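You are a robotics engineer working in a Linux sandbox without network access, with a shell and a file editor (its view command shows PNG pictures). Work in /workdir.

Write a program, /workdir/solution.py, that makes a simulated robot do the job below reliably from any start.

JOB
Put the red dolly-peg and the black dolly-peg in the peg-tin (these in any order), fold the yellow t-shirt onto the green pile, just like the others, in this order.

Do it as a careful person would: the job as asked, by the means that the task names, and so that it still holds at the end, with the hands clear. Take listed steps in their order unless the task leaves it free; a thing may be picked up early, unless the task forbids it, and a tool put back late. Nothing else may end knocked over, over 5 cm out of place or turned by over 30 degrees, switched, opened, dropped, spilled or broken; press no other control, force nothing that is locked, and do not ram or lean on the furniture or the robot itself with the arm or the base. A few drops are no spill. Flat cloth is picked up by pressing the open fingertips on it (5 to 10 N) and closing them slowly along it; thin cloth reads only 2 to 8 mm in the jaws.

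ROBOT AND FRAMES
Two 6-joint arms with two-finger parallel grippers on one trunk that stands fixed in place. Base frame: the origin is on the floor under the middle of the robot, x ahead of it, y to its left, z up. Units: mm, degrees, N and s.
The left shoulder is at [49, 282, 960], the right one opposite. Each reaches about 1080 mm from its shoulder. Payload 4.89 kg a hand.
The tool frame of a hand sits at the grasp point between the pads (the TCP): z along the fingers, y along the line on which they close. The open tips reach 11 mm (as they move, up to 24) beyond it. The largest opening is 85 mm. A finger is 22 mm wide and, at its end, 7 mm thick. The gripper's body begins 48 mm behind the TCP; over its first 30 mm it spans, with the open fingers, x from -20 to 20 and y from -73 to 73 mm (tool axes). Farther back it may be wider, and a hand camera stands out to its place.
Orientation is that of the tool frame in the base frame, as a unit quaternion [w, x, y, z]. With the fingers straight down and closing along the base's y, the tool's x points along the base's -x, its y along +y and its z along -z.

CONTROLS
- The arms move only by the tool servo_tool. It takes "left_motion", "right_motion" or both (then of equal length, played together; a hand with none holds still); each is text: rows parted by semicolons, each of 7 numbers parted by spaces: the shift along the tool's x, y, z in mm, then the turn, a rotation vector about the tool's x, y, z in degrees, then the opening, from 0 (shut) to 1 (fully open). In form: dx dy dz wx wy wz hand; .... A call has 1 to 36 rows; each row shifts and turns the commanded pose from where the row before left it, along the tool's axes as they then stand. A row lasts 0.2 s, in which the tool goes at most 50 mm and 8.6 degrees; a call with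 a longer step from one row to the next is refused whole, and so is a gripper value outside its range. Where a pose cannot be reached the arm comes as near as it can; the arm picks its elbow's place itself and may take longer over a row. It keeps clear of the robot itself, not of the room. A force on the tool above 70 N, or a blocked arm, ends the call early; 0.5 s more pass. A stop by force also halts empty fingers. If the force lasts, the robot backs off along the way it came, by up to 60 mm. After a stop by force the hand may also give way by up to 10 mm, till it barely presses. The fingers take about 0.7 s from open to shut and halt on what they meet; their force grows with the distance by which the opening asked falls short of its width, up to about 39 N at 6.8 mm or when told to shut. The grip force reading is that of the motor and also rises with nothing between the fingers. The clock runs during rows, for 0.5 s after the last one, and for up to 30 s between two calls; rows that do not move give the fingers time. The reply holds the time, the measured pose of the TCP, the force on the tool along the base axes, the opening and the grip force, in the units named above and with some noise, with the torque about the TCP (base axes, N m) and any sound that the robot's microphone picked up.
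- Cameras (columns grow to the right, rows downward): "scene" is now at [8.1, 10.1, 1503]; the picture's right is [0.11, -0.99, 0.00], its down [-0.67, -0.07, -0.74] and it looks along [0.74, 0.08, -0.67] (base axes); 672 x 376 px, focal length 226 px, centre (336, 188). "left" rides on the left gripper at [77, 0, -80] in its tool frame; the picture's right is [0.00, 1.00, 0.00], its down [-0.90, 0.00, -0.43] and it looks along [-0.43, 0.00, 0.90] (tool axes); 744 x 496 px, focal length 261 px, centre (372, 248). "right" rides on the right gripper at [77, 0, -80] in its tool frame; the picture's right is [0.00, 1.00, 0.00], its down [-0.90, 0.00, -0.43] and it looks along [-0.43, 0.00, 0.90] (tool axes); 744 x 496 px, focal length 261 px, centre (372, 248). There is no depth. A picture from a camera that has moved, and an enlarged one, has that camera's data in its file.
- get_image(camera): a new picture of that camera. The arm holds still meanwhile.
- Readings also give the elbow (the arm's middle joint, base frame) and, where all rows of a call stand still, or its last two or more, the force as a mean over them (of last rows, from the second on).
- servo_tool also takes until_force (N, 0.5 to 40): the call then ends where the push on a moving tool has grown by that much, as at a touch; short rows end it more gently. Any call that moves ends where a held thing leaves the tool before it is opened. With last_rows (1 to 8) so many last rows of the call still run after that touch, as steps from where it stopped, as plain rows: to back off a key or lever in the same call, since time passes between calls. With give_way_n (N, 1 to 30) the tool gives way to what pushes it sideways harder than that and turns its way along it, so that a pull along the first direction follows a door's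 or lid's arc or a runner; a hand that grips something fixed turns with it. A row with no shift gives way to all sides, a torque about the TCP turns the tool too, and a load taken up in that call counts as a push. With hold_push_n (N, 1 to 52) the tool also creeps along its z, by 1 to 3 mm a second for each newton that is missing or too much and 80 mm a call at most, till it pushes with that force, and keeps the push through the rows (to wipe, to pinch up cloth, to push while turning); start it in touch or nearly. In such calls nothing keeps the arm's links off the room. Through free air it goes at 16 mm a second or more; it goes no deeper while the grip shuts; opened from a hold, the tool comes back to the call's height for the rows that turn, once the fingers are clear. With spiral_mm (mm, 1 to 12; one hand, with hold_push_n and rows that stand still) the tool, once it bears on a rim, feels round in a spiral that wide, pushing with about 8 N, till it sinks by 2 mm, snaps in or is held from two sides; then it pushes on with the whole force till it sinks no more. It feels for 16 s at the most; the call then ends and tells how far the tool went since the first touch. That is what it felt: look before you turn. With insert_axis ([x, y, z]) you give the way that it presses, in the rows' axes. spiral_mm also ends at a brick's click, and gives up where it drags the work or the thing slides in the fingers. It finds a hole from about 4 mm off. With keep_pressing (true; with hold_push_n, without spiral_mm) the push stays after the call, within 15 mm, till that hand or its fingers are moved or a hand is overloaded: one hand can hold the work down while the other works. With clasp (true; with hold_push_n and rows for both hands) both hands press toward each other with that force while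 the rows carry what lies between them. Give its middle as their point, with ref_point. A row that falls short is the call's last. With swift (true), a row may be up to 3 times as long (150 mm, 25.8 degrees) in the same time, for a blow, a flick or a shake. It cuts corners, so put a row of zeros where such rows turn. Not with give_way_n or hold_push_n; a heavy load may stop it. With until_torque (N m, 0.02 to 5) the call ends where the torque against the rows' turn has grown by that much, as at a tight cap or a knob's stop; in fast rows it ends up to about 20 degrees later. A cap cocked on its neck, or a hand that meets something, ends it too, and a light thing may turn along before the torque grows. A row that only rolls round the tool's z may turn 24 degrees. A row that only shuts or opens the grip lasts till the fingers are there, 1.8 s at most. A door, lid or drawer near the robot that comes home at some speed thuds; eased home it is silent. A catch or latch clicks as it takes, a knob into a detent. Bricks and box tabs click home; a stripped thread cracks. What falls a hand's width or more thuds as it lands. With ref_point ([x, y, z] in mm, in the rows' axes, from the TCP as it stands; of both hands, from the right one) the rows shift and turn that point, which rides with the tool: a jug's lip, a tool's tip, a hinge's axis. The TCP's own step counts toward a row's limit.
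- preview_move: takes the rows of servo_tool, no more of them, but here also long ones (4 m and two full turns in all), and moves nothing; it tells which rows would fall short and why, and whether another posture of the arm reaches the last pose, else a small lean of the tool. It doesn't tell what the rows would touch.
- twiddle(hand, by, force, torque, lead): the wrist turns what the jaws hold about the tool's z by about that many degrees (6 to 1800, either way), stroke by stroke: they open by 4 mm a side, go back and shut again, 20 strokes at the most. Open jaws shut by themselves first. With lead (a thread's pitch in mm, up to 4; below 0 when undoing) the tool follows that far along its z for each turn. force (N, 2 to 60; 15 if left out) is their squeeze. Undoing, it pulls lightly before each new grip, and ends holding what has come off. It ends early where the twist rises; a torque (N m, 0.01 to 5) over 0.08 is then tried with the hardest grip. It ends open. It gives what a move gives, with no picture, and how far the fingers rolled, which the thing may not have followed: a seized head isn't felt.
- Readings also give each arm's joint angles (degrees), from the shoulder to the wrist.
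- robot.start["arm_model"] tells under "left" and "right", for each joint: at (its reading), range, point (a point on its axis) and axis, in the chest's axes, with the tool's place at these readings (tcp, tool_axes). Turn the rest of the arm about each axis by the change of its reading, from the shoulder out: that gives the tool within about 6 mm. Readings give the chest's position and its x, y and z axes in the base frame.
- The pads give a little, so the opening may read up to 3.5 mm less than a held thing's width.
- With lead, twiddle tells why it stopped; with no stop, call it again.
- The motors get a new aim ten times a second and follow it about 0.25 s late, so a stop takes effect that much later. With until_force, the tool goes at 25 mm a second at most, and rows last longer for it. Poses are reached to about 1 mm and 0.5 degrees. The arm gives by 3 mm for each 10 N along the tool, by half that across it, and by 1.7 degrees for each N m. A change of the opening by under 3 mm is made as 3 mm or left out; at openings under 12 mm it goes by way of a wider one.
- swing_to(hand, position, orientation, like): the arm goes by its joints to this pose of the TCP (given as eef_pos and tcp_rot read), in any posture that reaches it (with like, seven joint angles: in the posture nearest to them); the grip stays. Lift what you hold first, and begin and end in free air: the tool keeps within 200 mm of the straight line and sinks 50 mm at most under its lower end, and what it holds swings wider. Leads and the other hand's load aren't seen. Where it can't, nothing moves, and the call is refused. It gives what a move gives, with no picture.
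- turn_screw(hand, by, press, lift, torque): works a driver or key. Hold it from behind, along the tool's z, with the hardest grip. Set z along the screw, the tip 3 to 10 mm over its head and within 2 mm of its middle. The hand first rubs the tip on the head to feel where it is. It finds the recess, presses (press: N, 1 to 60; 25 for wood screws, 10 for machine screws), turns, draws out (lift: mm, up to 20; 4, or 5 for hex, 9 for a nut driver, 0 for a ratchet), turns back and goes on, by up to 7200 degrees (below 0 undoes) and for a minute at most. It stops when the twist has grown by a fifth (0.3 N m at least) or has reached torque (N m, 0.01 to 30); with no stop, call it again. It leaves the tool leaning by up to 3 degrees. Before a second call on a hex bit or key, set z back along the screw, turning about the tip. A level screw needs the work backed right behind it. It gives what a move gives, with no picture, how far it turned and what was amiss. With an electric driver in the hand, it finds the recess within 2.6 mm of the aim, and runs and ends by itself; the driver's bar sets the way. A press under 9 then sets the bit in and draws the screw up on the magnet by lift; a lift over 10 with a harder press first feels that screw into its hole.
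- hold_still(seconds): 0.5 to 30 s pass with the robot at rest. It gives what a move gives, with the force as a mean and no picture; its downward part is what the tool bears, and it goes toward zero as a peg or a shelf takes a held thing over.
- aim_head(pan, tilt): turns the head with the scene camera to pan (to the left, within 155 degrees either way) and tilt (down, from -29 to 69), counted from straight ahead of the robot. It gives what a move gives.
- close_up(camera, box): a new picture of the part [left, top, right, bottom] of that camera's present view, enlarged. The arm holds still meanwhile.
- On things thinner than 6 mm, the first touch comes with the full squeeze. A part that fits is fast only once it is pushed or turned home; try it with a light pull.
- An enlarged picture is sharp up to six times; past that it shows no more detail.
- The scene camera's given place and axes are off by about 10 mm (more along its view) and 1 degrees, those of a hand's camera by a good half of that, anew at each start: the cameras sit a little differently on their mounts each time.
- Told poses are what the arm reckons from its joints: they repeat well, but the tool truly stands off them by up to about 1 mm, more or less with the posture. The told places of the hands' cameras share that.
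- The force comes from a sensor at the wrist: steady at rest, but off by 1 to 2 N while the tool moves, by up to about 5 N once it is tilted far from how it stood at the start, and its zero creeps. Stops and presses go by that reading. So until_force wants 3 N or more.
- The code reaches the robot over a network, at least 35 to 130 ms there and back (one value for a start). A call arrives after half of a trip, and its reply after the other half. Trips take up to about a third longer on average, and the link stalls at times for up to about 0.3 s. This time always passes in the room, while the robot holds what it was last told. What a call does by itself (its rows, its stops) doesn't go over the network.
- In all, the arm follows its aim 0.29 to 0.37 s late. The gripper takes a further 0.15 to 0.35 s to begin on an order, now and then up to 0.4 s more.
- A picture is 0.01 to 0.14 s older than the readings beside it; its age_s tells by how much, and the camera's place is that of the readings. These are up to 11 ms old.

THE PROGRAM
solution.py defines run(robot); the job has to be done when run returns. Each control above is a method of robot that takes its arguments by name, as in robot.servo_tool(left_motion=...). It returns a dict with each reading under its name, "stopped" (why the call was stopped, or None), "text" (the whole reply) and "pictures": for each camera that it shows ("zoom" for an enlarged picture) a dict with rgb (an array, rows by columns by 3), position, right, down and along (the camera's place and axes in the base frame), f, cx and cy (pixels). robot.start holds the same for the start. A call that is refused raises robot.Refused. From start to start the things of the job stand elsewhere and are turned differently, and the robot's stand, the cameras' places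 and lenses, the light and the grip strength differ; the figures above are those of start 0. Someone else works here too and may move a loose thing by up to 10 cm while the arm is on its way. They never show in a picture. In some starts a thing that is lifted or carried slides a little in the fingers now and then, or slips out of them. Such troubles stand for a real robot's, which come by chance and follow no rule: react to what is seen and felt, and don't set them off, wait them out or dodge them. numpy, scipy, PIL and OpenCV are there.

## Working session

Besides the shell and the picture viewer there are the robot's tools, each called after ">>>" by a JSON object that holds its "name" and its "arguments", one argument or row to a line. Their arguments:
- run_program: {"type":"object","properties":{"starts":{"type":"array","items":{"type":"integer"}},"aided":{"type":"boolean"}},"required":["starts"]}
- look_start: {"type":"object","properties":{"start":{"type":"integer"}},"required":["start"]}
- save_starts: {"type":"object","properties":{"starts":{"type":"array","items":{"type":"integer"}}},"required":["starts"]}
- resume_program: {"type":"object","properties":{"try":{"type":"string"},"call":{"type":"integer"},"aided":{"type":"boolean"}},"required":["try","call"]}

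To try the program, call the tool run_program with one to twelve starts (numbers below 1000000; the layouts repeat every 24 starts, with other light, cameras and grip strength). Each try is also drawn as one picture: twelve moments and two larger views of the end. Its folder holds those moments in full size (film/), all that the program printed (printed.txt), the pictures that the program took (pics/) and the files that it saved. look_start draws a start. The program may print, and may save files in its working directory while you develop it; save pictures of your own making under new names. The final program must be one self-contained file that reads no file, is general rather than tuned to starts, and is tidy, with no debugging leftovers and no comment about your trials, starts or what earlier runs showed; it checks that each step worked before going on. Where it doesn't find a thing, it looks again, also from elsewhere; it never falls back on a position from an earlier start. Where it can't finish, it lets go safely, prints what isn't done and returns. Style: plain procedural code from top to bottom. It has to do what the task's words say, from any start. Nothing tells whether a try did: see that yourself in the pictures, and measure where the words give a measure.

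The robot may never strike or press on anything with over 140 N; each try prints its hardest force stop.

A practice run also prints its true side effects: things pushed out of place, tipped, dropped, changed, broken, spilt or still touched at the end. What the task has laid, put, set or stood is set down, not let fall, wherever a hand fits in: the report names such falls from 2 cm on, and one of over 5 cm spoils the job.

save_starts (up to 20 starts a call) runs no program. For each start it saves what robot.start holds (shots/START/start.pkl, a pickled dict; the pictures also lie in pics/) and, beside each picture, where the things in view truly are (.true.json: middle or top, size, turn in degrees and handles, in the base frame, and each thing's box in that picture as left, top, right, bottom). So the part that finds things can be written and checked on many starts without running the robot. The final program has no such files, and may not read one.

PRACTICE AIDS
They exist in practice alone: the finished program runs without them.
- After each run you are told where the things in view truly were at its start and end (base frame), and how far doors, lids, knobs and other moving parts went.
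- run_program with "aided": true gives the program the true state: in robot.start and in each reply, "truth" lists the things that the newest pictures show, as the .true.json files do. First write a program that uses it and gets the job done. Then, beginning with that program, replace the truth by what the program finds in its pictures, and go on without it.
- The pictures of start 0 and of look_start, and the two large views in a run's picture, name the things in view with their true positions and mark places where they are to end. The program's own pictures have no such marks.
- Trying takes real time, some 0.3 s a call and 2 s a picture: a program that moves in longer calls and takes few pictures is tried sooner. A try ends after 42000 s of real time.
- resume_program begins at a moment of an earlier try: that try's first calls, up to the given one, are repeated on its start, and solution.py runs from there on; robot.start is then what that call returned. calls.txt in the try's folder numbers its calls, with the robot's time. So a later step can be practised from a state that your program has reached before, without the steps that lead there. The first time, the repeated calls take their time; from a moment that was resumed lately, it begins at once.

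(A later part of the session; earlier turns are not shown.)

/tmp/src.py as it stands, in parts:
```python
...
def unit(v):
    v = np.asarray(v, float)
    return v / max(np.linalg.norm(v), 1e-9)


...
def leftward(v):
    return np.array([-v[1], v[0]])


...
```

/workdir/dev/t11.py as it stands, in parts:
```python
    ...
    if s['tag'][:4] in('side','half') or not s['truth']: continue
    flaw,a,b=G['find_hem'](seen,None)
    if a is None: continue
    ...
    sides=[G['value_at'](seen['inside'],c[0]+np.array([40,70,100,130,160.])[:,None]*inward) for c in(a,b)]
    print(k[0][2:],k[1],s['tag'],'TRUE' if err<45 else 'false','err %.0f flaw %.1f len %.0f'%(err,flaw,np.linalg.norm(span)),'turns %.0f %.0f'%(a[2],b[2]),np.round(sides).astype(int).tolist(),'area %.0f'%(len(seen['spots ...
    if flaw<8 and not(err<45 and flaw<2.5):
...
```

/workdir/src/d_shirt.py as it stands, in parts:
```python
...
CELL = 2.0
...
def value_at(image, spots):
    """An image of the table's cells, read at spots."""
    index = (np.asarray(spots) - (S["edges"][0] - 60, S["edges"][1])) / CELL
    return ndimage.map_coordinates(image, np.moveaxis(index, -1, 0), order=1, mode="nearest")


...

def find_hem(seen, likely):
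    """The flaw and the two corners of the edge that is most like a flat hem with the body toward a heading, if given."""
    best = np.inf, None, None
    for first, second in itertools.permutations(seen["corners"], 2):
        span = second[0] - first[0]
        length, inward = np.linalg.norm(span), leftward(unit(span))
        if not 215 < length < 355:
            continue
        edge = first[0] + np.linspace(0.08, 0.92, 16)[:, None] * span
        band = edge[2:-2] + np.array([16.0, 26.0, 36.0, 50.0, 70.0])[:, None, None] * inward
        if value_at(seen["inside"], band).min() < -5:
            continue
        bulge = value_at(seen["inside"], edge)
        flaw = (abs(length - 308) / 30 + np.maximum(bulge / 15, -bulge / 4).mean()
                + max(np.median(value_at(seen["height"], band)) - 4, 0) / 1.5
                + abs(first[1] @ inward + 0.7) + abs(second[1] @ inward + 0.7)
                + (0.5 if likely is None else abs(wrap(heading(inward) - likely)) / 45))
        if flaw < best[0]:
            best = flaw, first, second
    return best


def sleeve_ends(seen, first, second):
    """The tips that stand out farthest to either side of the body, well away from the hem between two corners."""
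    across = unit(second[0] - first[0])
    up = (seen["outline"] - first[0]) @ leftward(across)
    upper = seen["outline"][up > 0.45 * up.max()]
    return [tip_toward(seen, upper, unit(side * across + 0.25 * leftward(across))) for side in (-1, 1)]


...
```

View /workdir/v/a.png

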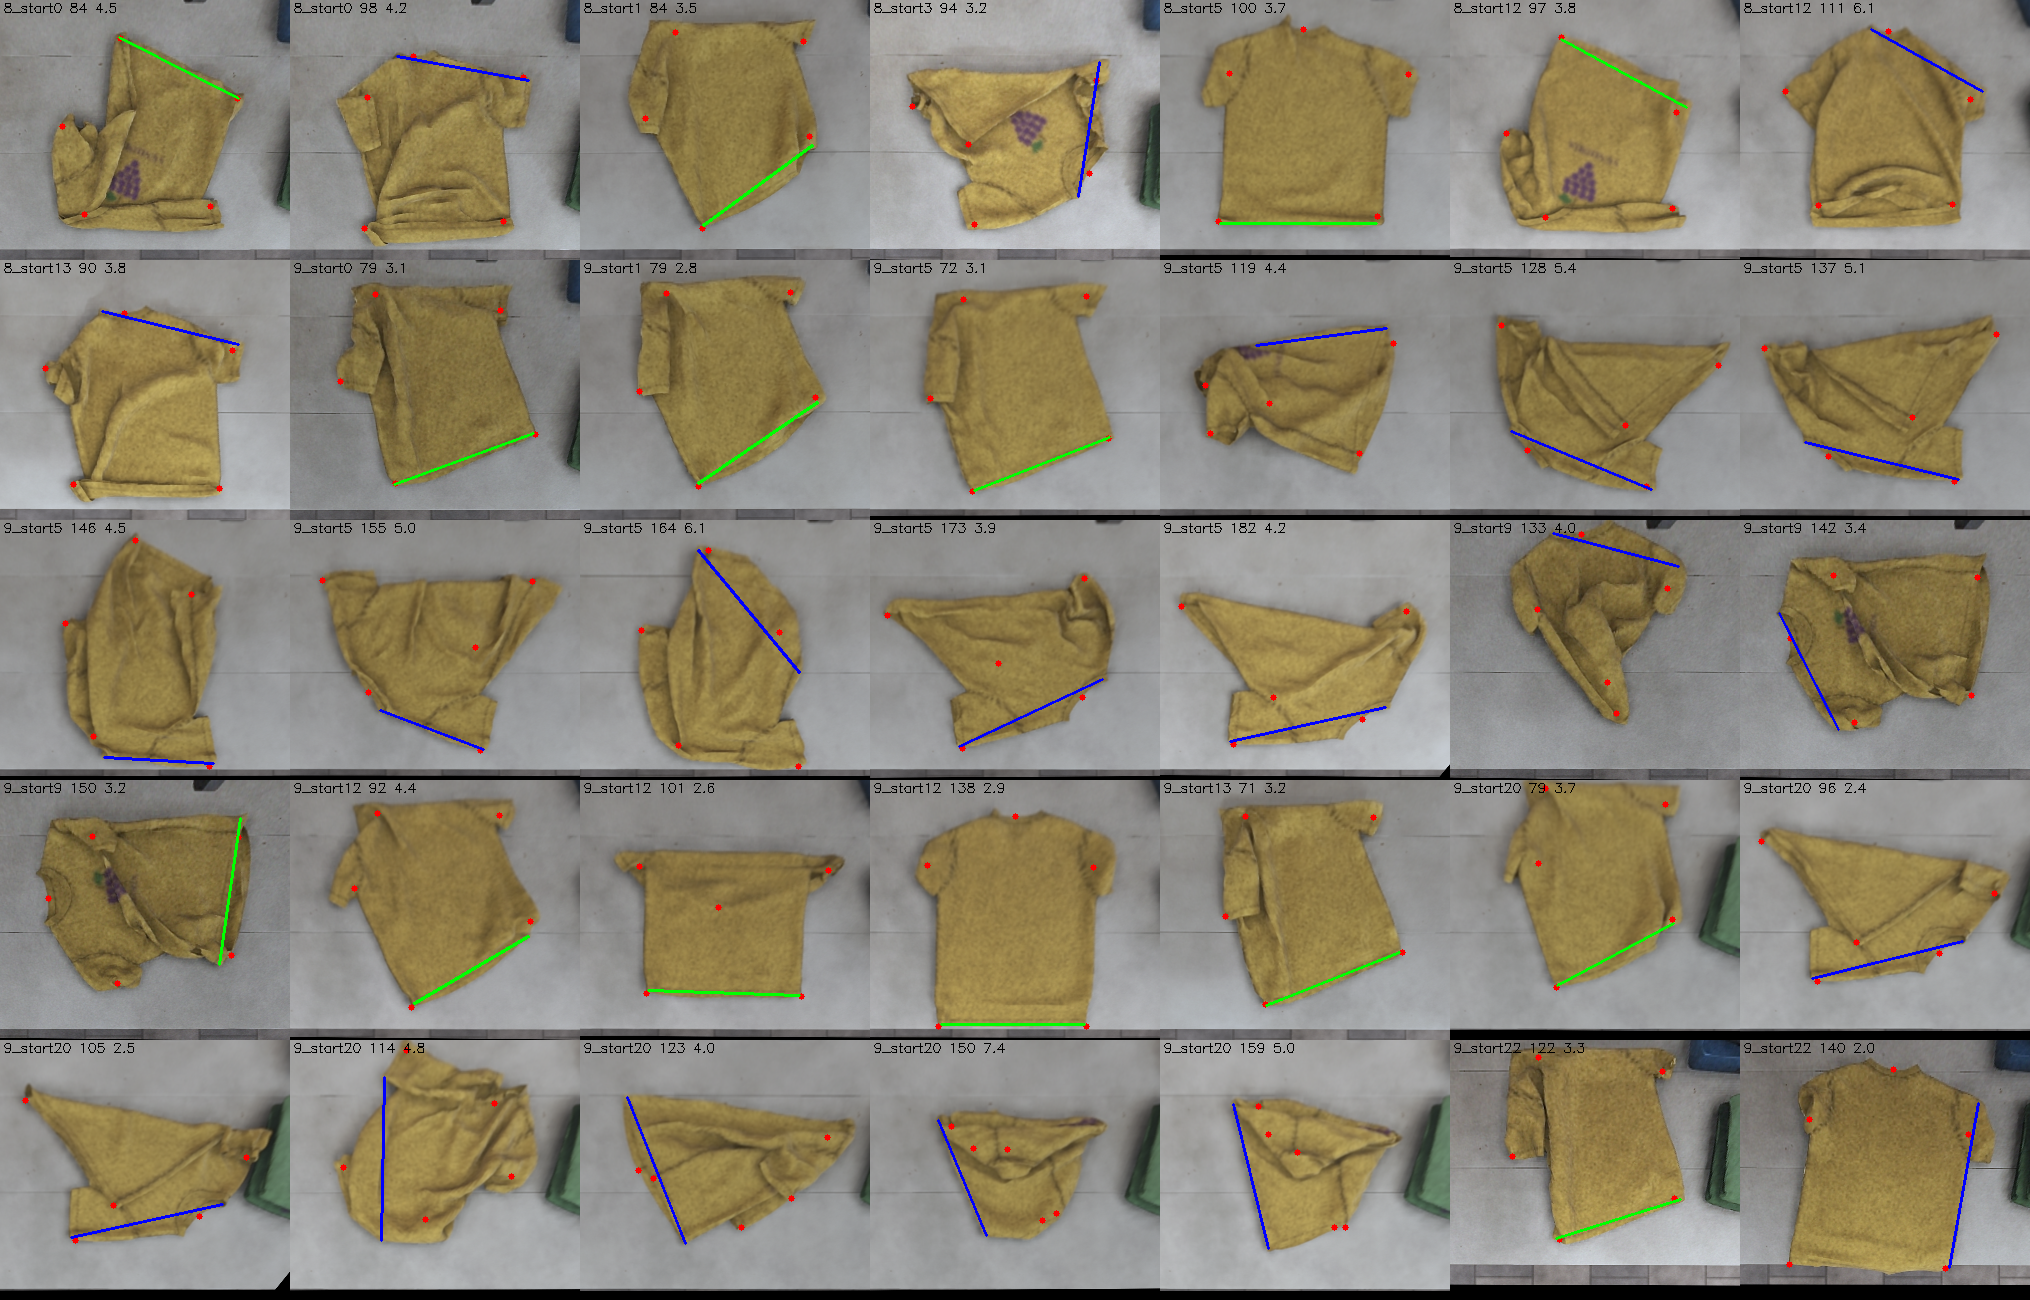

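```bash
cd /workdir && python - <<'EOF'
s=open('src/d_shirt.py').read()
a=s.index('def find_hem'); b=s.index('def sleeve_ends')
s=s[:a]+'''def find_hem(seen):
    """The flaw and the two corners of the edge that is most like a hem: flat, straight and between two parallel sides."""
    best = np.inf, None, None
    ups = np.arange(30.0, 160.0, 25.0)
    for first, second in itertools.permutations(seen["corners"], 2):
        span = second[0] - first[0]
        length, inward = np.linalg.norm(span), leftward(unit(span))
        if not 235 < length < 345:
            continue
        edge = first[0] + np.linspace(0.08, 0.92, 16)[:, None] * span
        bulge = value_at(seen["inside"], edge)
        height = np.median(value_at(seen["height"], edge[2:-2] + np.array([16.0, 26.0, 36.0, 50.0, 70.0])[:, None, None] * inward))
        sides = np.array([value_at(seen["inside"], corner[0] + ups[:, None] * inward) for corner in (first, second)]).T
        slopes, starts = np.polyfit(ups, sides, 1)
        flaw = (abs(length - 305) / 30 + np.maximum(bulge / 15, -bulge / 4).mean() + max(height - 4, 0) / 3
                + (sides - starts - ups[:, None] * slopes).std(0).sum() / 2 + 8 * abs(slopes.sum()) + 4 * np.abs(slopes).max()
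                + np.maximum(np.abs(starts - 3) - 8, 0).sum() / 5 + max(85000 - CELL ** 2 * len(seen["spots"]), 0) / 6000)
        if flaw < best[0]:
            best = flaw, first, second
    return best


'''+s[b:]
open('src/d_shirt.py','w').write(s)
s=open('dev/t11.py').read()
s=s.replace("G['find_hem'](seen,None)","G['find_hem'](seen)")
s=s.replace("    print(k[0][2:]","    if flaw<11 or err<45: rows.append((round(flaw,1),k[0][2:]+'#%d'%k[1],'T' if err<45 else 'FALSE'))\n    if 0: print(k[0][2:]").replace("  ims=[]","  ims=[];rows=[]")
s+="  print(' '.join('%.1f %s %s;'%r for r in sorted(rows)))\n"
open('dev/t11.py','w').write(s)
EOF
python dev/t11.py; grep -h "True \[\[\|half \|packet" runs/009_start{1,13,9}/log.txt | cut -c1-200; cat dev/l4.py; sed -n 1,200p dev/world.py
```

```text
1.1 9_start1#88 T; 1.2 8_start13#104 T; 1.2 8_start3#122 T; 1.3 9_start0#97 T; 1.3 9_start9#111 T; 1.4 8_start12#125 T; 1.4 9_start0#88 T; 1.4 9_start12#129 T; 1.5 9_start5#81 T; 1.5 9_start9#120 T; 1.6 8_start12#139 T; 1.6 9_start13#80 T; 1.6 9_start22#131 T; 1.6 9_start22#149 T; 1.6 9_start9#168 T; 1.7 8_start19#97 T; 1.7 9_start1#97 T; 1.9 8_start13#118 T; 1.9 9_start12#120 T; 1.9 9_start5#191 T; 2.1 9_start9#80 T; 2.2 9_start13#89 T; 2.4 8_start1#98 T; 2.5 8_start3#108 T; 2.5 9_start12#101 T; 2.6 9_start22#140 T; 2.8 9_start5#72 T; 2.8 9_start9#159 T; 3.1 8_start5#100 T; 3.2 9_start22#158 T; 3.4 8_start5#86 T; 3.8 9_start13#71 T; 3.8 9_start9#71 T; 4.1 9_start0#79 T; 4.3 9_start1#79 T; 4.4 9_start12#138 T; 5.0 8_start20#85 T; 5.1 8_start12#97 T; 5.1 9_start20#195 T; 5.4 9_start12#92 T; 5.8 8_start12#111 T; 6.4 8_start13#76 T; 6.5 9_start22#122 T; 6.6 9_start20#79 T; 6.9 8_start1#84 T; 8.1 8_start0#84 T; 8.6 9_start9#150 T; 8.7 9_start9#142 T; 8.8 8_start13#90 T; 9.7 8_start3#94 FALSE;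 9.9 8_start0#98 FALSE; 10.2 9_start5#146 FALSE; 10.3 9_start5#137 FALSE; 10.5 9_start5#119 T; 10.9 9_start20#96 FALSE;
   True [[-148.0, -149.3, -154.1, -203.0, -181.2], [89.4, 93.0, 92.9, 87.0, 86.9]]
   True [[-90.0, -89.0, -90.0, -85.8, -85.0], [81.2, 86.5, 87.7, 83.8, 85.5]]
   half 3.9 434.4 -4.6 0.1 150.0 151.4 {'right': ([609.0, -68.0], 92, -19), 'left': ([608.0, 60.0], -88, -13)}
   True packet [655.9, -11.6] 2.8 205.7 180.1
   True [[-147.9, -149.4, -150.9, -191.3, -181.8], [90.3, 94.8, 94.7, 88.8, 89.6]]
   True [[-89.9, -93.4, -91.3, -85.8, -87.4], [86.8, 89.0, 87.3, 83.6, 85.6]]
   half 12.4 439.7 -1.5 -0.9 150.0 152.7 {'right': ([616.0, -70.0], 91, -19), 'left': ([616.0, 58.0], -89, -12)}
   True packet [658.0, -5.6] 0.6 208.2 183.2
   True [[-153.4, -152.1, -153.4, -200.9, -173.0], [112.6, 101.1, 95.0, 88.6, 87.2]]
   True [[-99.1, -95.4, -89.4, -85.9, -88.8], [105.4, 98.5, 94.6, 88.7, 87.5]]
   half 3.4 428.6 3.8 -0.9 0.0 169.0 {'right': ([618.0, -54.0], 90, 16), 'left': ([618.0, 74.0], -90, 6)}
   True packet [799.5, 16.0] -1.9 217.4 190.0
from world import *
import time,sys
PILES={0:(765,-362,-11),1:(785,-456,15),5:(849,-488,19),9:(830,-712,-12),19:(761,-195,8),20:(846,-184,-16),22:(860,-240,-7),23:(780,-223,26),3:(778,-295,-5),10:(784,-365,-30)}
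TINS={19:(1034,-148,-74),20:(1075,-258,89),22:(1079,-194,87),23:(1074,-194,-56)}
def make(k,seed=0,src='e7',**kw):
    G,w=start(source(src),seed,pile=PILES[k],near=638. if k==22 else 590.,**kw); S=G['S']
    S['pile'][:2]-=9*G['direction'](S['pile'][2]); S['pile'][2]-=1.5
    if k in TINS: S['tin'][:3]=TINS[k]
    S['robot']=G['_wrap_robot'](w); d0=G['describe']; h0=G['hanging_shirt']
    def describe(*a): w.snap(G['LOG']['tag'],span=700. if G['LOG']['tag'] not in('half','transfer') else 400.); return d0(*a)
    def dev_hang(): w.snap('hang',span=400.)
    G.update(describe=describe,dev_hang=dev_hang); return G,w
def finish(G,w,name,f):
    t=time.time()
    try: f()
    except Exception: import traceback; print(traceback.format_exc()[-400:])
    print(name,'real',round(time.time()-t),'active',round(w.active),'x',w.c.crossings(),sorted(set(x[:3] for x in w.warn)),flush=True)
    open('/tmp/log%s.txt'%name,'w').write('\n'.join(G['LOG']['lines'])); return w.film
def one(k):
    G,w=make(k); y=max(0,PILES[k][1]+340); w.lay(w.edges[0]+250,y,0); w.c.run(.3)
    f0=G['fit_shirt']; n=[0]
    def fit(s): n[0]+=1; l,m=f0(s); return l,(m if n[0]>2 else 9)
    G['fit_shirt']=fit
    return finish(G,w,k,G['chain'])
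if __name__=='__main__': sheet(pmap(one,[int(a) for a in sys.argv[1:]]))
"""A stand-in robot round the rough cloth model."""
import sys; sys.path[:0] = ['/workdir/dev', '/workdir']
import numpy as np, cv2, pickle, os
from scipy.spatial.transform import Rotation as R
from cloth import Cloth
from jit import Jit
from mont import mont
cv2.setNumThreads(1)
NOISE = 1 + .25 * cv2.GaussianBlur(np.random.default_rng(0).normal(size=(600, 600)), (0, 0), 1.8)
Z0 = np.array([0, 0, 740.0])
def raster():
    for t in range(I[0]):
        a = A[t, 0]; y = BF[t, 1]
        for r in range(BX[t, 1], BX[t, 3]):
            x = BF[t, 0]
            for c in range(BX[t, 0], BX[t, 2]):
                w = CX[t] * x + CY[t] * y + C0[t]
                if min(min(w.x, w.y), w.z) > -1e-9:
                    d = dot(w, A[t]); k = r * I[1] + c
                    if d > ZB[k]:
                        ZB[k] = d; ID[k] = t; BW[k] = w * A[t] / d
                x += 1.0
            y += 1.0
RE = dict(I=np.zeros(4, np.int64), BX=np.zeros((4000, 4), np.int64), ID=np.zeros(744 * 496, np.int64), ZB=np.zeros(744 * 496), BW=np.zeros((744 * 496, 4)), **{k: np.zeros((4000, 4)) for k in ('A', 'BF', 'CX', 'CY', 'C0')})
RASTER = Jit(raster, RE)
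def rasterise(pix, invz, T, W, H):
    ok = np.nonzero((invz[T] > 0).all(1))[0]; P = pix[T[ok]]; n = len(ok)
    M = np.concatenate([P, np.ones((n, 3, 1))], 2); M[:, 0, 0] += 1e-7; M[:, 1, 1] += 1e-7; Mi = np.linalg.inv(M)
    lo = np.clip(np.ceil(P.min(1)), 0, (W, H)); hi = np.clip(np.floor(P.max(1)) + 1, 0, (W, H))
    RE['BX'][:n] = np.c_[lo, hi]; RE['BF'][:n, :2] = lo; RE['A'][:n, :3] = invz[T[ok]]
    for k, name in enumerate(('CX', 'CY', 'C0')): RE[name][:n, :3] = Mi[:, k]
    RE['I'][:2] = n, W; RE['ID'][:] = n; RE['ZB'][:] = 0; RASTER()
    return np.append(ok, -1)[RE['ID'][:W * H]].reshape(H, W), RE['BW'][:W * H, :3].reshape(H, W, 3), RE['ZB'][:W * H].reshape(H, W)
def tube(a, b, r, n=8, r2=None):
    d = (b - a) / np.linalg.norm(b - a); u = np.cross(d, [.3, .5, .81]); u /= np.linalg.norm(u); v = np.cross(d, u)
    ring = np.array([u * np.cos(t) + v * np.sin(t) for t in np.arange(n) * 2 * np.pi / n])
    return np.vstack([a + r * ring, b + (r2 or r) * ring, a, b]), np.array([t for k in range(n) for j in [(k + 1) % n] for t in ((k, j, n + k), (j, n + j, n + k), (k, j, 2 * n), (n + k, n + j, 2 * n + 1))])
BOXT = np.array([(0,1,3),(0,3,2),(4,5,7),(4,7,6),(0,1,5),(0,5,4),(2,3,7),(2,7,6),(0,2,6),(0,6,4),(1,3,7),(1,7,5)])
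def box(p, m, lo, hi): return p + np.array([(x, y, z) for x in (lo[0], hi[0]) for y in (lo[1], hi[1]) for z in (lo[2], hi[2])]) @ m.T, BOXT
def capsules(h, p, m):
    sg = 1.0 if h == 'left' else -1.0; base = np.array([60, 420 * sg, 960.]); z = m[:, 2]; w = p - 242 * z; d = w - base
    a = np.arctan2(d[1], d[0]) + sg * np.arcsin(134 / max(np.hypot(*d[:2]), 135)); u = np.array([np.cos(a), np.sin(a), 0]); n = np.array([-u[1], u[0], 0])
    link = np.cross(z, n); link /= np.linalg.norm(link); end = w - 100 * link; r = (end - base) @ u; hh = end[2] - 960; D = min(np.hypot(r, hh), 816.9)
    e = np.arctan2(hh, r) + np.arccos((425 ** 2 + D * D - 392 ** 2) / (2 * 425 * D)); elbow = base + 425 * (u * np.cos(e) + np.array([0, 0, np.sin(e)])); w1 = base + r * u + [0, 0, hh]
    return [(p - 90 * z, w, 40), (w, end, 42), (end, w1, 42), (w1, elbow, 42), (elbow - sg * 138 * n, base - sg * 138 * n, 58), (elbow, elbow - sg * 138 * n, 60),
            (p + m @ [0, -50, -70], p + m @ [0, 50, -70], 24), (p + m @ [77, 0, -80], p + m @ [40, 0, -130], 17), (p + 12 * z, p - 50 * z, 16)]
def gap(A, B):
    t = np.linspace(0, 1, 9)[:, None]; f = lambda C: (np.concatenate([a + t * (b - a) for a, b, r in C]), np.repeat([c[2] for c in C], 9))
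    (p, r), (q, s) = f(A), f(B); return (np.linalg.norm(p[:, None] - q, axis=2) - r[:, None] - s).min()
class World:
    class Refused(Exception): pass
    def __init__(s, G, seed=0, pile=None, near=590.0, **kw):
        s.G = G; s.rng = rng = np.random.default_rng(seed); s.c = Cloth(**{**dict(bend=16.0, damp=4.0), **kw}); s.t = 0; s.active = 0; s.warn = []; s.film = []; s.slip = 0
        py = rng.uniform(-600, -190); s.pile = np.array(pile if pile is not None else [rng.uniform(760, 850), py, rng.uniform(-30, 30)])
        right = max(s.pile[1] - rng.uniform(290, 430), -1005); s.edges = (near, right, right + 1400); a = np.radians(s.pile[2])
        s.pm = np.array([[np.cos(a), -np.sin(a), 0], [np.sin(a), np.cos(a), 0], [0, 0, 1]])
        s.c.e['BOX'][:, :3] = [[*s.pile[:2], 33], s.pm[:, 0], s.pm[:, 1]]; s.c.e['P'][6] = near
        s.pose = {h: [np.array([540, y, 1130.]), np.diag([-1., 1, -1]), 85.0] for h, y in (('left', 610), ('right', -610))}
        s.held = {'left': None, 'right': None}; s.force = {h: np.zeros(3) for h in s.pose}; s.head = (4.0, 37.0); s.start = s.reply()
    def lay(s, x, y, deg, face_up=False):
        c = s.c; a = np.radians(deg); u = c.U[:, 0] * (1 if face_up else -1); v = c.U[:, 1] - 215
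        c.X[:] = np.c_[x + v * np.cos(a) + u * np.sin(a), y + v * np.sin(a) - u * np.cos(a), 1 + 0 * u]; c.V[:] = 0
    def heap(s):
        c, rng = s.c, s.rng; x, y = rng.uniform(780, 880), s.pile[1] + rng.uniform(620, 760); s.lay(900, y, rng.uniform(0, 360), rng.random() < .3)
        t, w = c.material((rng.uniform(-110, 110), rng.uniform(130, 380))); c.hold([t], [w]); top = np.array([[x, y, 400.]]); c.run(1.3, top); c.run(.8, top)
        c.run(1.0, top + [*rng.normal(size=2) * 40, -290]); c.hold([], []); c.run(1.2); c.X[:, :2] += (x, y) - c.X[:, :2].mean(0); c.run(.3); c.V[:] = 0
    def truth(s):
        c = s.c; return [dict(name='yellow harvest t-shirt', centre=c.X.mean(0) + Z0, own_corners=[c.where(u) + Z0 for u in ((153, 5), (-153, 5), (-241, 328), (241, 328))], neck=c.where((0, 415)) + Z0, lies_open=round(s.cover(), 2))]
    def cover(s):
        im = np.zeros((800, 1200), np.uint8)
        for t in ((s.c.X[s.c.T][..., :2] - (400, -1100))[..., ::-1] / 2 * 16).astype(np.int32): cv2.fillConvexPoly(im, t, 1, 8, 4)
        return (im.sum() * 4 - 0.5 * 4 * (cv2.morphologyEx(im, cv2.MORPH_GRADIENT, np.ones((2, 2))).sum())) / s.c.area
    def reply(s, stopped=None):
        r = dict(stopped=stopped, text='', clock=s.t)
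        for h, (p, m, w) in s.pose.items():
            q = R.from_matrix(m).as_quat(); f = s.force[h].round(1).tolist()
            r.update({h + '_eef_pos': p.round(1).tolist(), h + '_tcp_rot': [q[3], *q[:3]], h + '_grip_width': max(w, min(2.0 * len(s.held[h][0]) / 2, 9) if s.held[h] else 0), h + '_force': f, h + '_mean force': f, h + '_finger_force': 0})
        return r
    def grab(s, h, w0):
        p, m, _ = s.pose[h]; c = s.c; T, B, L = [], [], []; tip = p + 22 * m[:, 2] - Z0; pitch = abs(m[2, 0])
        def column(x, y):
            q = tip + m[:, 0] * x + m[:, 1] * y; w = c.bary(c.X[:, :2], q[:2]); t = np.nonzero(w.min(1) >= 0)[0]; z = c.at(t, w[t])[:, 2] if len(t) else np.zeros(0)
            keep = (z > tip[2] - 11 * pitch - 9) & (z < tip[2] + 75); o = np.argsort(-z[keep]); return t[keep][o], w[t][keep][o]
        for x in (-7, 7):
            used = []
            for y in (0, -w0 / 4, w0 / 4, -w0 / 2, w0 / 2):
                for t, w in zip(*column(x, y)):
                    uv = w @ c.U[c.T[t]]
                    if all(np.linalg.norm(uv - u) > w0 * .55 + 6 for u in used): used.append(uv); T.append(t); B.append(w)
        if T:
            now = c.at(T, B); goal = now.copy(); order = np.argsort(np.argsort(now[:, 2])) // 2
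            goal[:, 2] += 1.0
            s.held[h] = [T, B, (goal + Z0 - p) @ m, (now + Z0 - p) @ m, 0.0]
        s.sync()
    def sync(s):
        H = [v for v in s.held.values() if v]; s.c.hold(sum([v[0] for v in H], []), sum([v[1] for v in H], []))
    def advance(s, dt):
        s.t += dt; H = {h: v for h, v in s.held.items() if v}
        if not H and np.percentile(np.abs(s.c.V), 99) < 6 and s.t > getattr(s, 'awake', 0): return
        if H: s.awake = s.t + .6
        elif s.t > getattr(s, 'awake', 0) + 1.5: s.c.V[:] = 0; return
        s.active += dt; tg = []
        for h, v in H.items():
            v[4] = min(1, v[4] + dt / .45); p, m, _ = s.pose[h]; tg.append(p - Z0 + (v[3] + v[4] * (v[2] - v[3])) @ m.T)
        tg = np.concatenate(tg) if tg else None
        if H: tg[:, 2] = np.maximum(tg[:, 2], 1.0)
        F = s.c.run(dt, tg); k = 0; s.force = {h: np.zeros(3) for h in s.pose}
        for h, v in H.items(): s.force[h] = F[k:k + len(v[0])].sum(0); k += len(v[0])
    def hold_still(s, seconds): s.advance(seconds + .5); return s.reply()
    def aim_head(s, pan, tilt): s.head = (pan, tilt); return s.reply()
    def servo_tool(s, **kw):
        f = 3 if kw.get('swift') else 1; G = s.G
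        rows = {h: np.array([[float(v) for v in r.split()] for r in kw[h + '_motion'].split(';')]) for h in s.pose if h + '_motion' in kw}; n = len(list(rows.values())[0]); assert n <= 36
        stopped = None; f0 = {h: s.force[h].copy() for h in s.pose}; s.advance(.15)
        for k in range(n):
            a = {h: list(s.pose[h]) for h in rows}; dt = .2
            for h in rows:
                r = rows[h][k]; assert np.linalg.norm(r[:3]) <= 50 * f and np.linalg.norm(r[3:6]) <= 8.6 * f, r
                if 'until_force' in kw: dt = max(dt, np.linalg.norm(r[:3]) / 25)
                if r[6] * 85 < a[h][2] - 1 and not s.held[h]:
                    s.wide = getattr(s, 'wide', {}); s.wide.setdefault(h, a[h][2])
                    if r[6] * 85 < 14 and a[h][2] >= 14: s.grab(h, s.wide[h])
                else: getattr(s, 'wide', {}).pop(h, None)
                if r[6] * 85 > 15 and s.held[h] or s.held[h] and s.rng.random() < s.slip: s.held[h] = None; s.sync(); stopped = None if r[6] * 85 > 15 else 'the held thing left the tool'
            parts = int(np.ceil(dt / .1))
            for j in range(1, parts + 1):
                for h in rows:
                    r = rows[h][k]; p, m, w = a[h]; s.pose[h] = [p + m @ r[:3] * j / parts, m @ R.from_rotvec(r[3:6] * j / parts, degrees=True).as_matrix(), r[6] * 85]
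                    if 'until_force' in kw and (f0[h] - s.force[h]) @ (m @ r[:3]) / (np.linalg.norm(r[:3]) + 1e-9) > kw['until_force'] * .4: stopped = 'the force changed'
                s.advance(dt / parts)
                if stopped: break
            for h in rows:
                p, m, w = s.pose[h]; left = G['reach_left'](h, p, m)
                if left < -3: s.warn.append(('reach', h, G['LOG']['tag'], int(left)))
                if np.linalg.norm(s.force[h]) > 12: s.warn.append(('pull', h, G['LOG']['tag'], int(np.linalg.norm(s.force[h]))))
                pts = p + G['hand_shape'](w) @ m.T
                if pts[:, 2].min() < 736: s.warn.append(('table', h, G['LOG']['tag'], int(pts[:, 2].min())))
                loc = np.abs((pts - [*s.pile[:2], 740]) @ s.pm)
                if (loc < (105, 88, 38)).all(1).any(): s.warn.append(('pile', h, G['LOG']['tag'], 0))
            g = gap(*[capsules(h, *s.pose[h][:2]) for h in s.pose])
            if g < 15: s.warn.append(('arms', '', G['LOG']['tag'], int(g)))
            if stopped: break
        s.advance(.5); return s.reply(stopped)
    def camera(s, name):
        if name == 'scene':
            a, t = np.radians(s.head); al = np.array([np.cos(a) * np.cos(t), np.sin(a) * np.cos(t), -np.sin(t)]); r = np.array([np.sin(a), -np.cos(a), 0])
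            return dict(position=np.array([8., 10, 1503]), right=r, down=np.cross(al, r), along=al, f=226.0, cx=336.0, cy=188.0), 672, 376
        p, m, _ = s.pose[name]
        return dict(position=p + m @ [77, 0, -80], right=m[:, 1], down=m @ [-.902, 0, -.432], along=m @ [-.432, 0, .902], f=261.0, cx=372.0, cy=248.0), 744, 496
    def render(s, cam, W, H, name='', arms=True, faces=False):
        c = s.c; parts = [(c.X + Z0, c.T), box(np.array([*s.pile[:2], 740]), s.pm, (-107, -88, 0), (107, 88, 41)), box(np.array([*s.pile[:2], 740]), s.pm, (-85, -35, 0), (-20, 35, 41.5))]
        for h, (p, m, w) in s.pose.items():
            if not arms: break
            parts += [box(p, m, (-11, sg * w / 2, -45), (11, sg * (w / 2 + 8), s.G['tip_reach'](w))) for sg in (-1, 1)]
            parts += [tube(*cp) for k, cp in enumerate(capsules(h, p, m)[:8]) if h != name or k == 6]
        off = np.cumsum([0] + [len(p[0]) for p in parts]); X = np.concatenate([p[0] for p in parts]); T = np.concatenate([p[1] + o for p, o in zip(parts, off)]); who = np.repeat(np.arange(len(parts)), [len(p[1]) for p in parts])
        A = np.stack([cam['right'], cam['down'], cam['along']], 1); L = (X - cam['position']) @ A; invz = np.where(L[:, 2] > 10, 1 / np.maximum(L[:, 2], 1), 0)
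        ids, bw, zb = rasterise(cam['f'] * L[:, :2] * invz[:, None] + (cam['cx'] - .5, cam['cy'] - .5), invz, T, W, H)
        u, v = np.meshgrid((np.arange(W, dtype='f4') + .5 - cam['cx']) / cam['f'], (np.arange(H, dtype='f4') + .5 - cam['cy']) / cam['f']); ray = [A[k, 0] * u + A[k, 1] * v + A[k, 2] for k in range(3)]
        d = (740 - cam['position'][2]) / np.minimum(ray[2], -1e-6); x = cam['position'][0] + d * ray[0]; y = cam['position'][1] + d * ray[1]
        table = (x > s.edges[0]) & (x < 1400) & (y > s.edges[1]) & (y < s.edges[2]); im = np.where(table[..., None], np.uint8([165, 155, 140]), np.uint8([95, 88, 82]))
        on = (ids >= 0) & ~(table & (zb * d < .999)); t = ids[on]; n = np.cross(X[T[:, 1]] - X[T[:, 0]], X[T[:, 2]] - X[T[:, 0]]); n /= np.linalg.norm(n, axis=1)[:, None] + 1e-9
        col = np.array([(165, 128, 40), (75, 110, 60), (90, 55, 100)] + [(45, 45, 45)] * len(parts), float)[who][t]
        front = (((cam['position'] - X[T[:, 0]]) * n).sum(1) > 0)[t]; cl = who[t] == 0; uv = (c.U[c.T[t[cl]]] * bw[on][cl][..., None]).sum(1)
        cc = col[cl]; pr = front[cl] & (uv[:, 1] < 305) & (np.abs(uv[:, 0]) < (uv[:, 1] - 232) * .55); cc[pr] = (100, 55, 95)
        cc *= NOISE[(uv[:, 1] + 30).astype(int), (uv[:, 0] + 300).astype(int)][:, None]
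        if faces: cc[~front[cl]] = (190, 110, 50); cc[(uv[:, 1] > 395) & (np.abs(uv[:, 0]) < 55)] *= .6; cc[uv[:, 1] < 12] *= .75
        col[cl] = cc; im[on] = np.clip(col * (.6 + .45 * np.abs(n @ [.3, .25, .92]))[t][:, None], 0, 255)
        return dict(cam, rgb=im)
    def get_image(s, camera):
        return dict(pictures={camera: s.render(*s.camera(camera), camera)}, truth=s.truth())
    def close_up(s, camera, box):
        cam, W, H = s.camera(camera); k = min(W / (box[2] - box[0]), H / (box[3] - box[1]))
        cam.update(f=cam['f'] * k, cx=(cam['cx'] - (box[0] + box[2]) / 2) * k + W / 2, cy=(cam['cy'] - (box[1] + box[3]) / 2) * k + H / 2)
        return dict(pictures=dict(zoom=s.render(cam, W, H, camera)), truth=s.truth())
    def snap(s, label='', size=200, span=700.0, centre=None):
        m = (s.c.X.max(0) + s.c.X.min(0)) / 2 if centre is None else centre; high = s.c.X[:, 2].max() > 160
        cam = dict(position=m + Z0 + [-5000, 0, 0], right=[0, -1., 0], down=[0, 0, -1.], along=[1., 0, 0]) if high else dict(position=np.array([m[0], m[1], 5740.]), right=[0, -1., 0], down=[-1., 0, 0], along=[0, 0, -1.])
        im = np.ascontiguousarray(s.render(dict(cam, f=5000 * size / span, cx=size / 2, cy=size / 2), size, size, arms=False, faces=True)['rgb'][..., ::-1])
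        for h in s.pose:
            if s.held[h]:
                d = s.pose[h][0] + 20 * s.pose[h][1][:, 2] - cam['position']; cv2.circle(im, tuple((np.array([d @ cam['right'], d @ cam['down']]) * size / span + size / 2).astype(int)), 3, (0, 0, 0), -1)
        cv2.putText(im, label, (2, 11), 0, .38, (255, 255, 255), 1); s.film.append(im); return im
def start(src, seed, **kw):
    open('/tmp/src.py', 'w').write(src); G = {}; exec(compile(src, '/tmp/src.py', 'exec'), G); w = World(G, seed, **kw); G['begin'](w); S = G['S']
    S.update(edges=w.edges, pile=np.array([*w.pile, 202, 170, 40.]), tin=np.array([1070, w.pile[1], 90, 165, 96, 40.]), white={c: np.array([165, 155, 140.]) for c in ('scene', 'left', 'right')})
    S['whole']['scene'] = dict(w.get_image('scene')['pictures']['scene'], camera='scene'); return G, w
def source(*extra):
    import glob; return ''.join(open(f).read() for f in sorted(glob.glob('/workdir/src/*.py')) + ['/workdir/dev/dbg.py'] + ['/workdir/dev/%s.py' % e for e in extra])
def sheet(films, out='/workdir/v/a.png', cols=None):
    cols = cols or max(map(len, films)); z = np.zeros_like(films[0][0]); mont([im for f in films for im in (f + [z] * cols)[:cols]], out, cols)
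def pmap(f, items):
    import multiprocessing as mp
    with mp.get_context('fork').Pool(2) as p: return p.map(f, items, 1)
```

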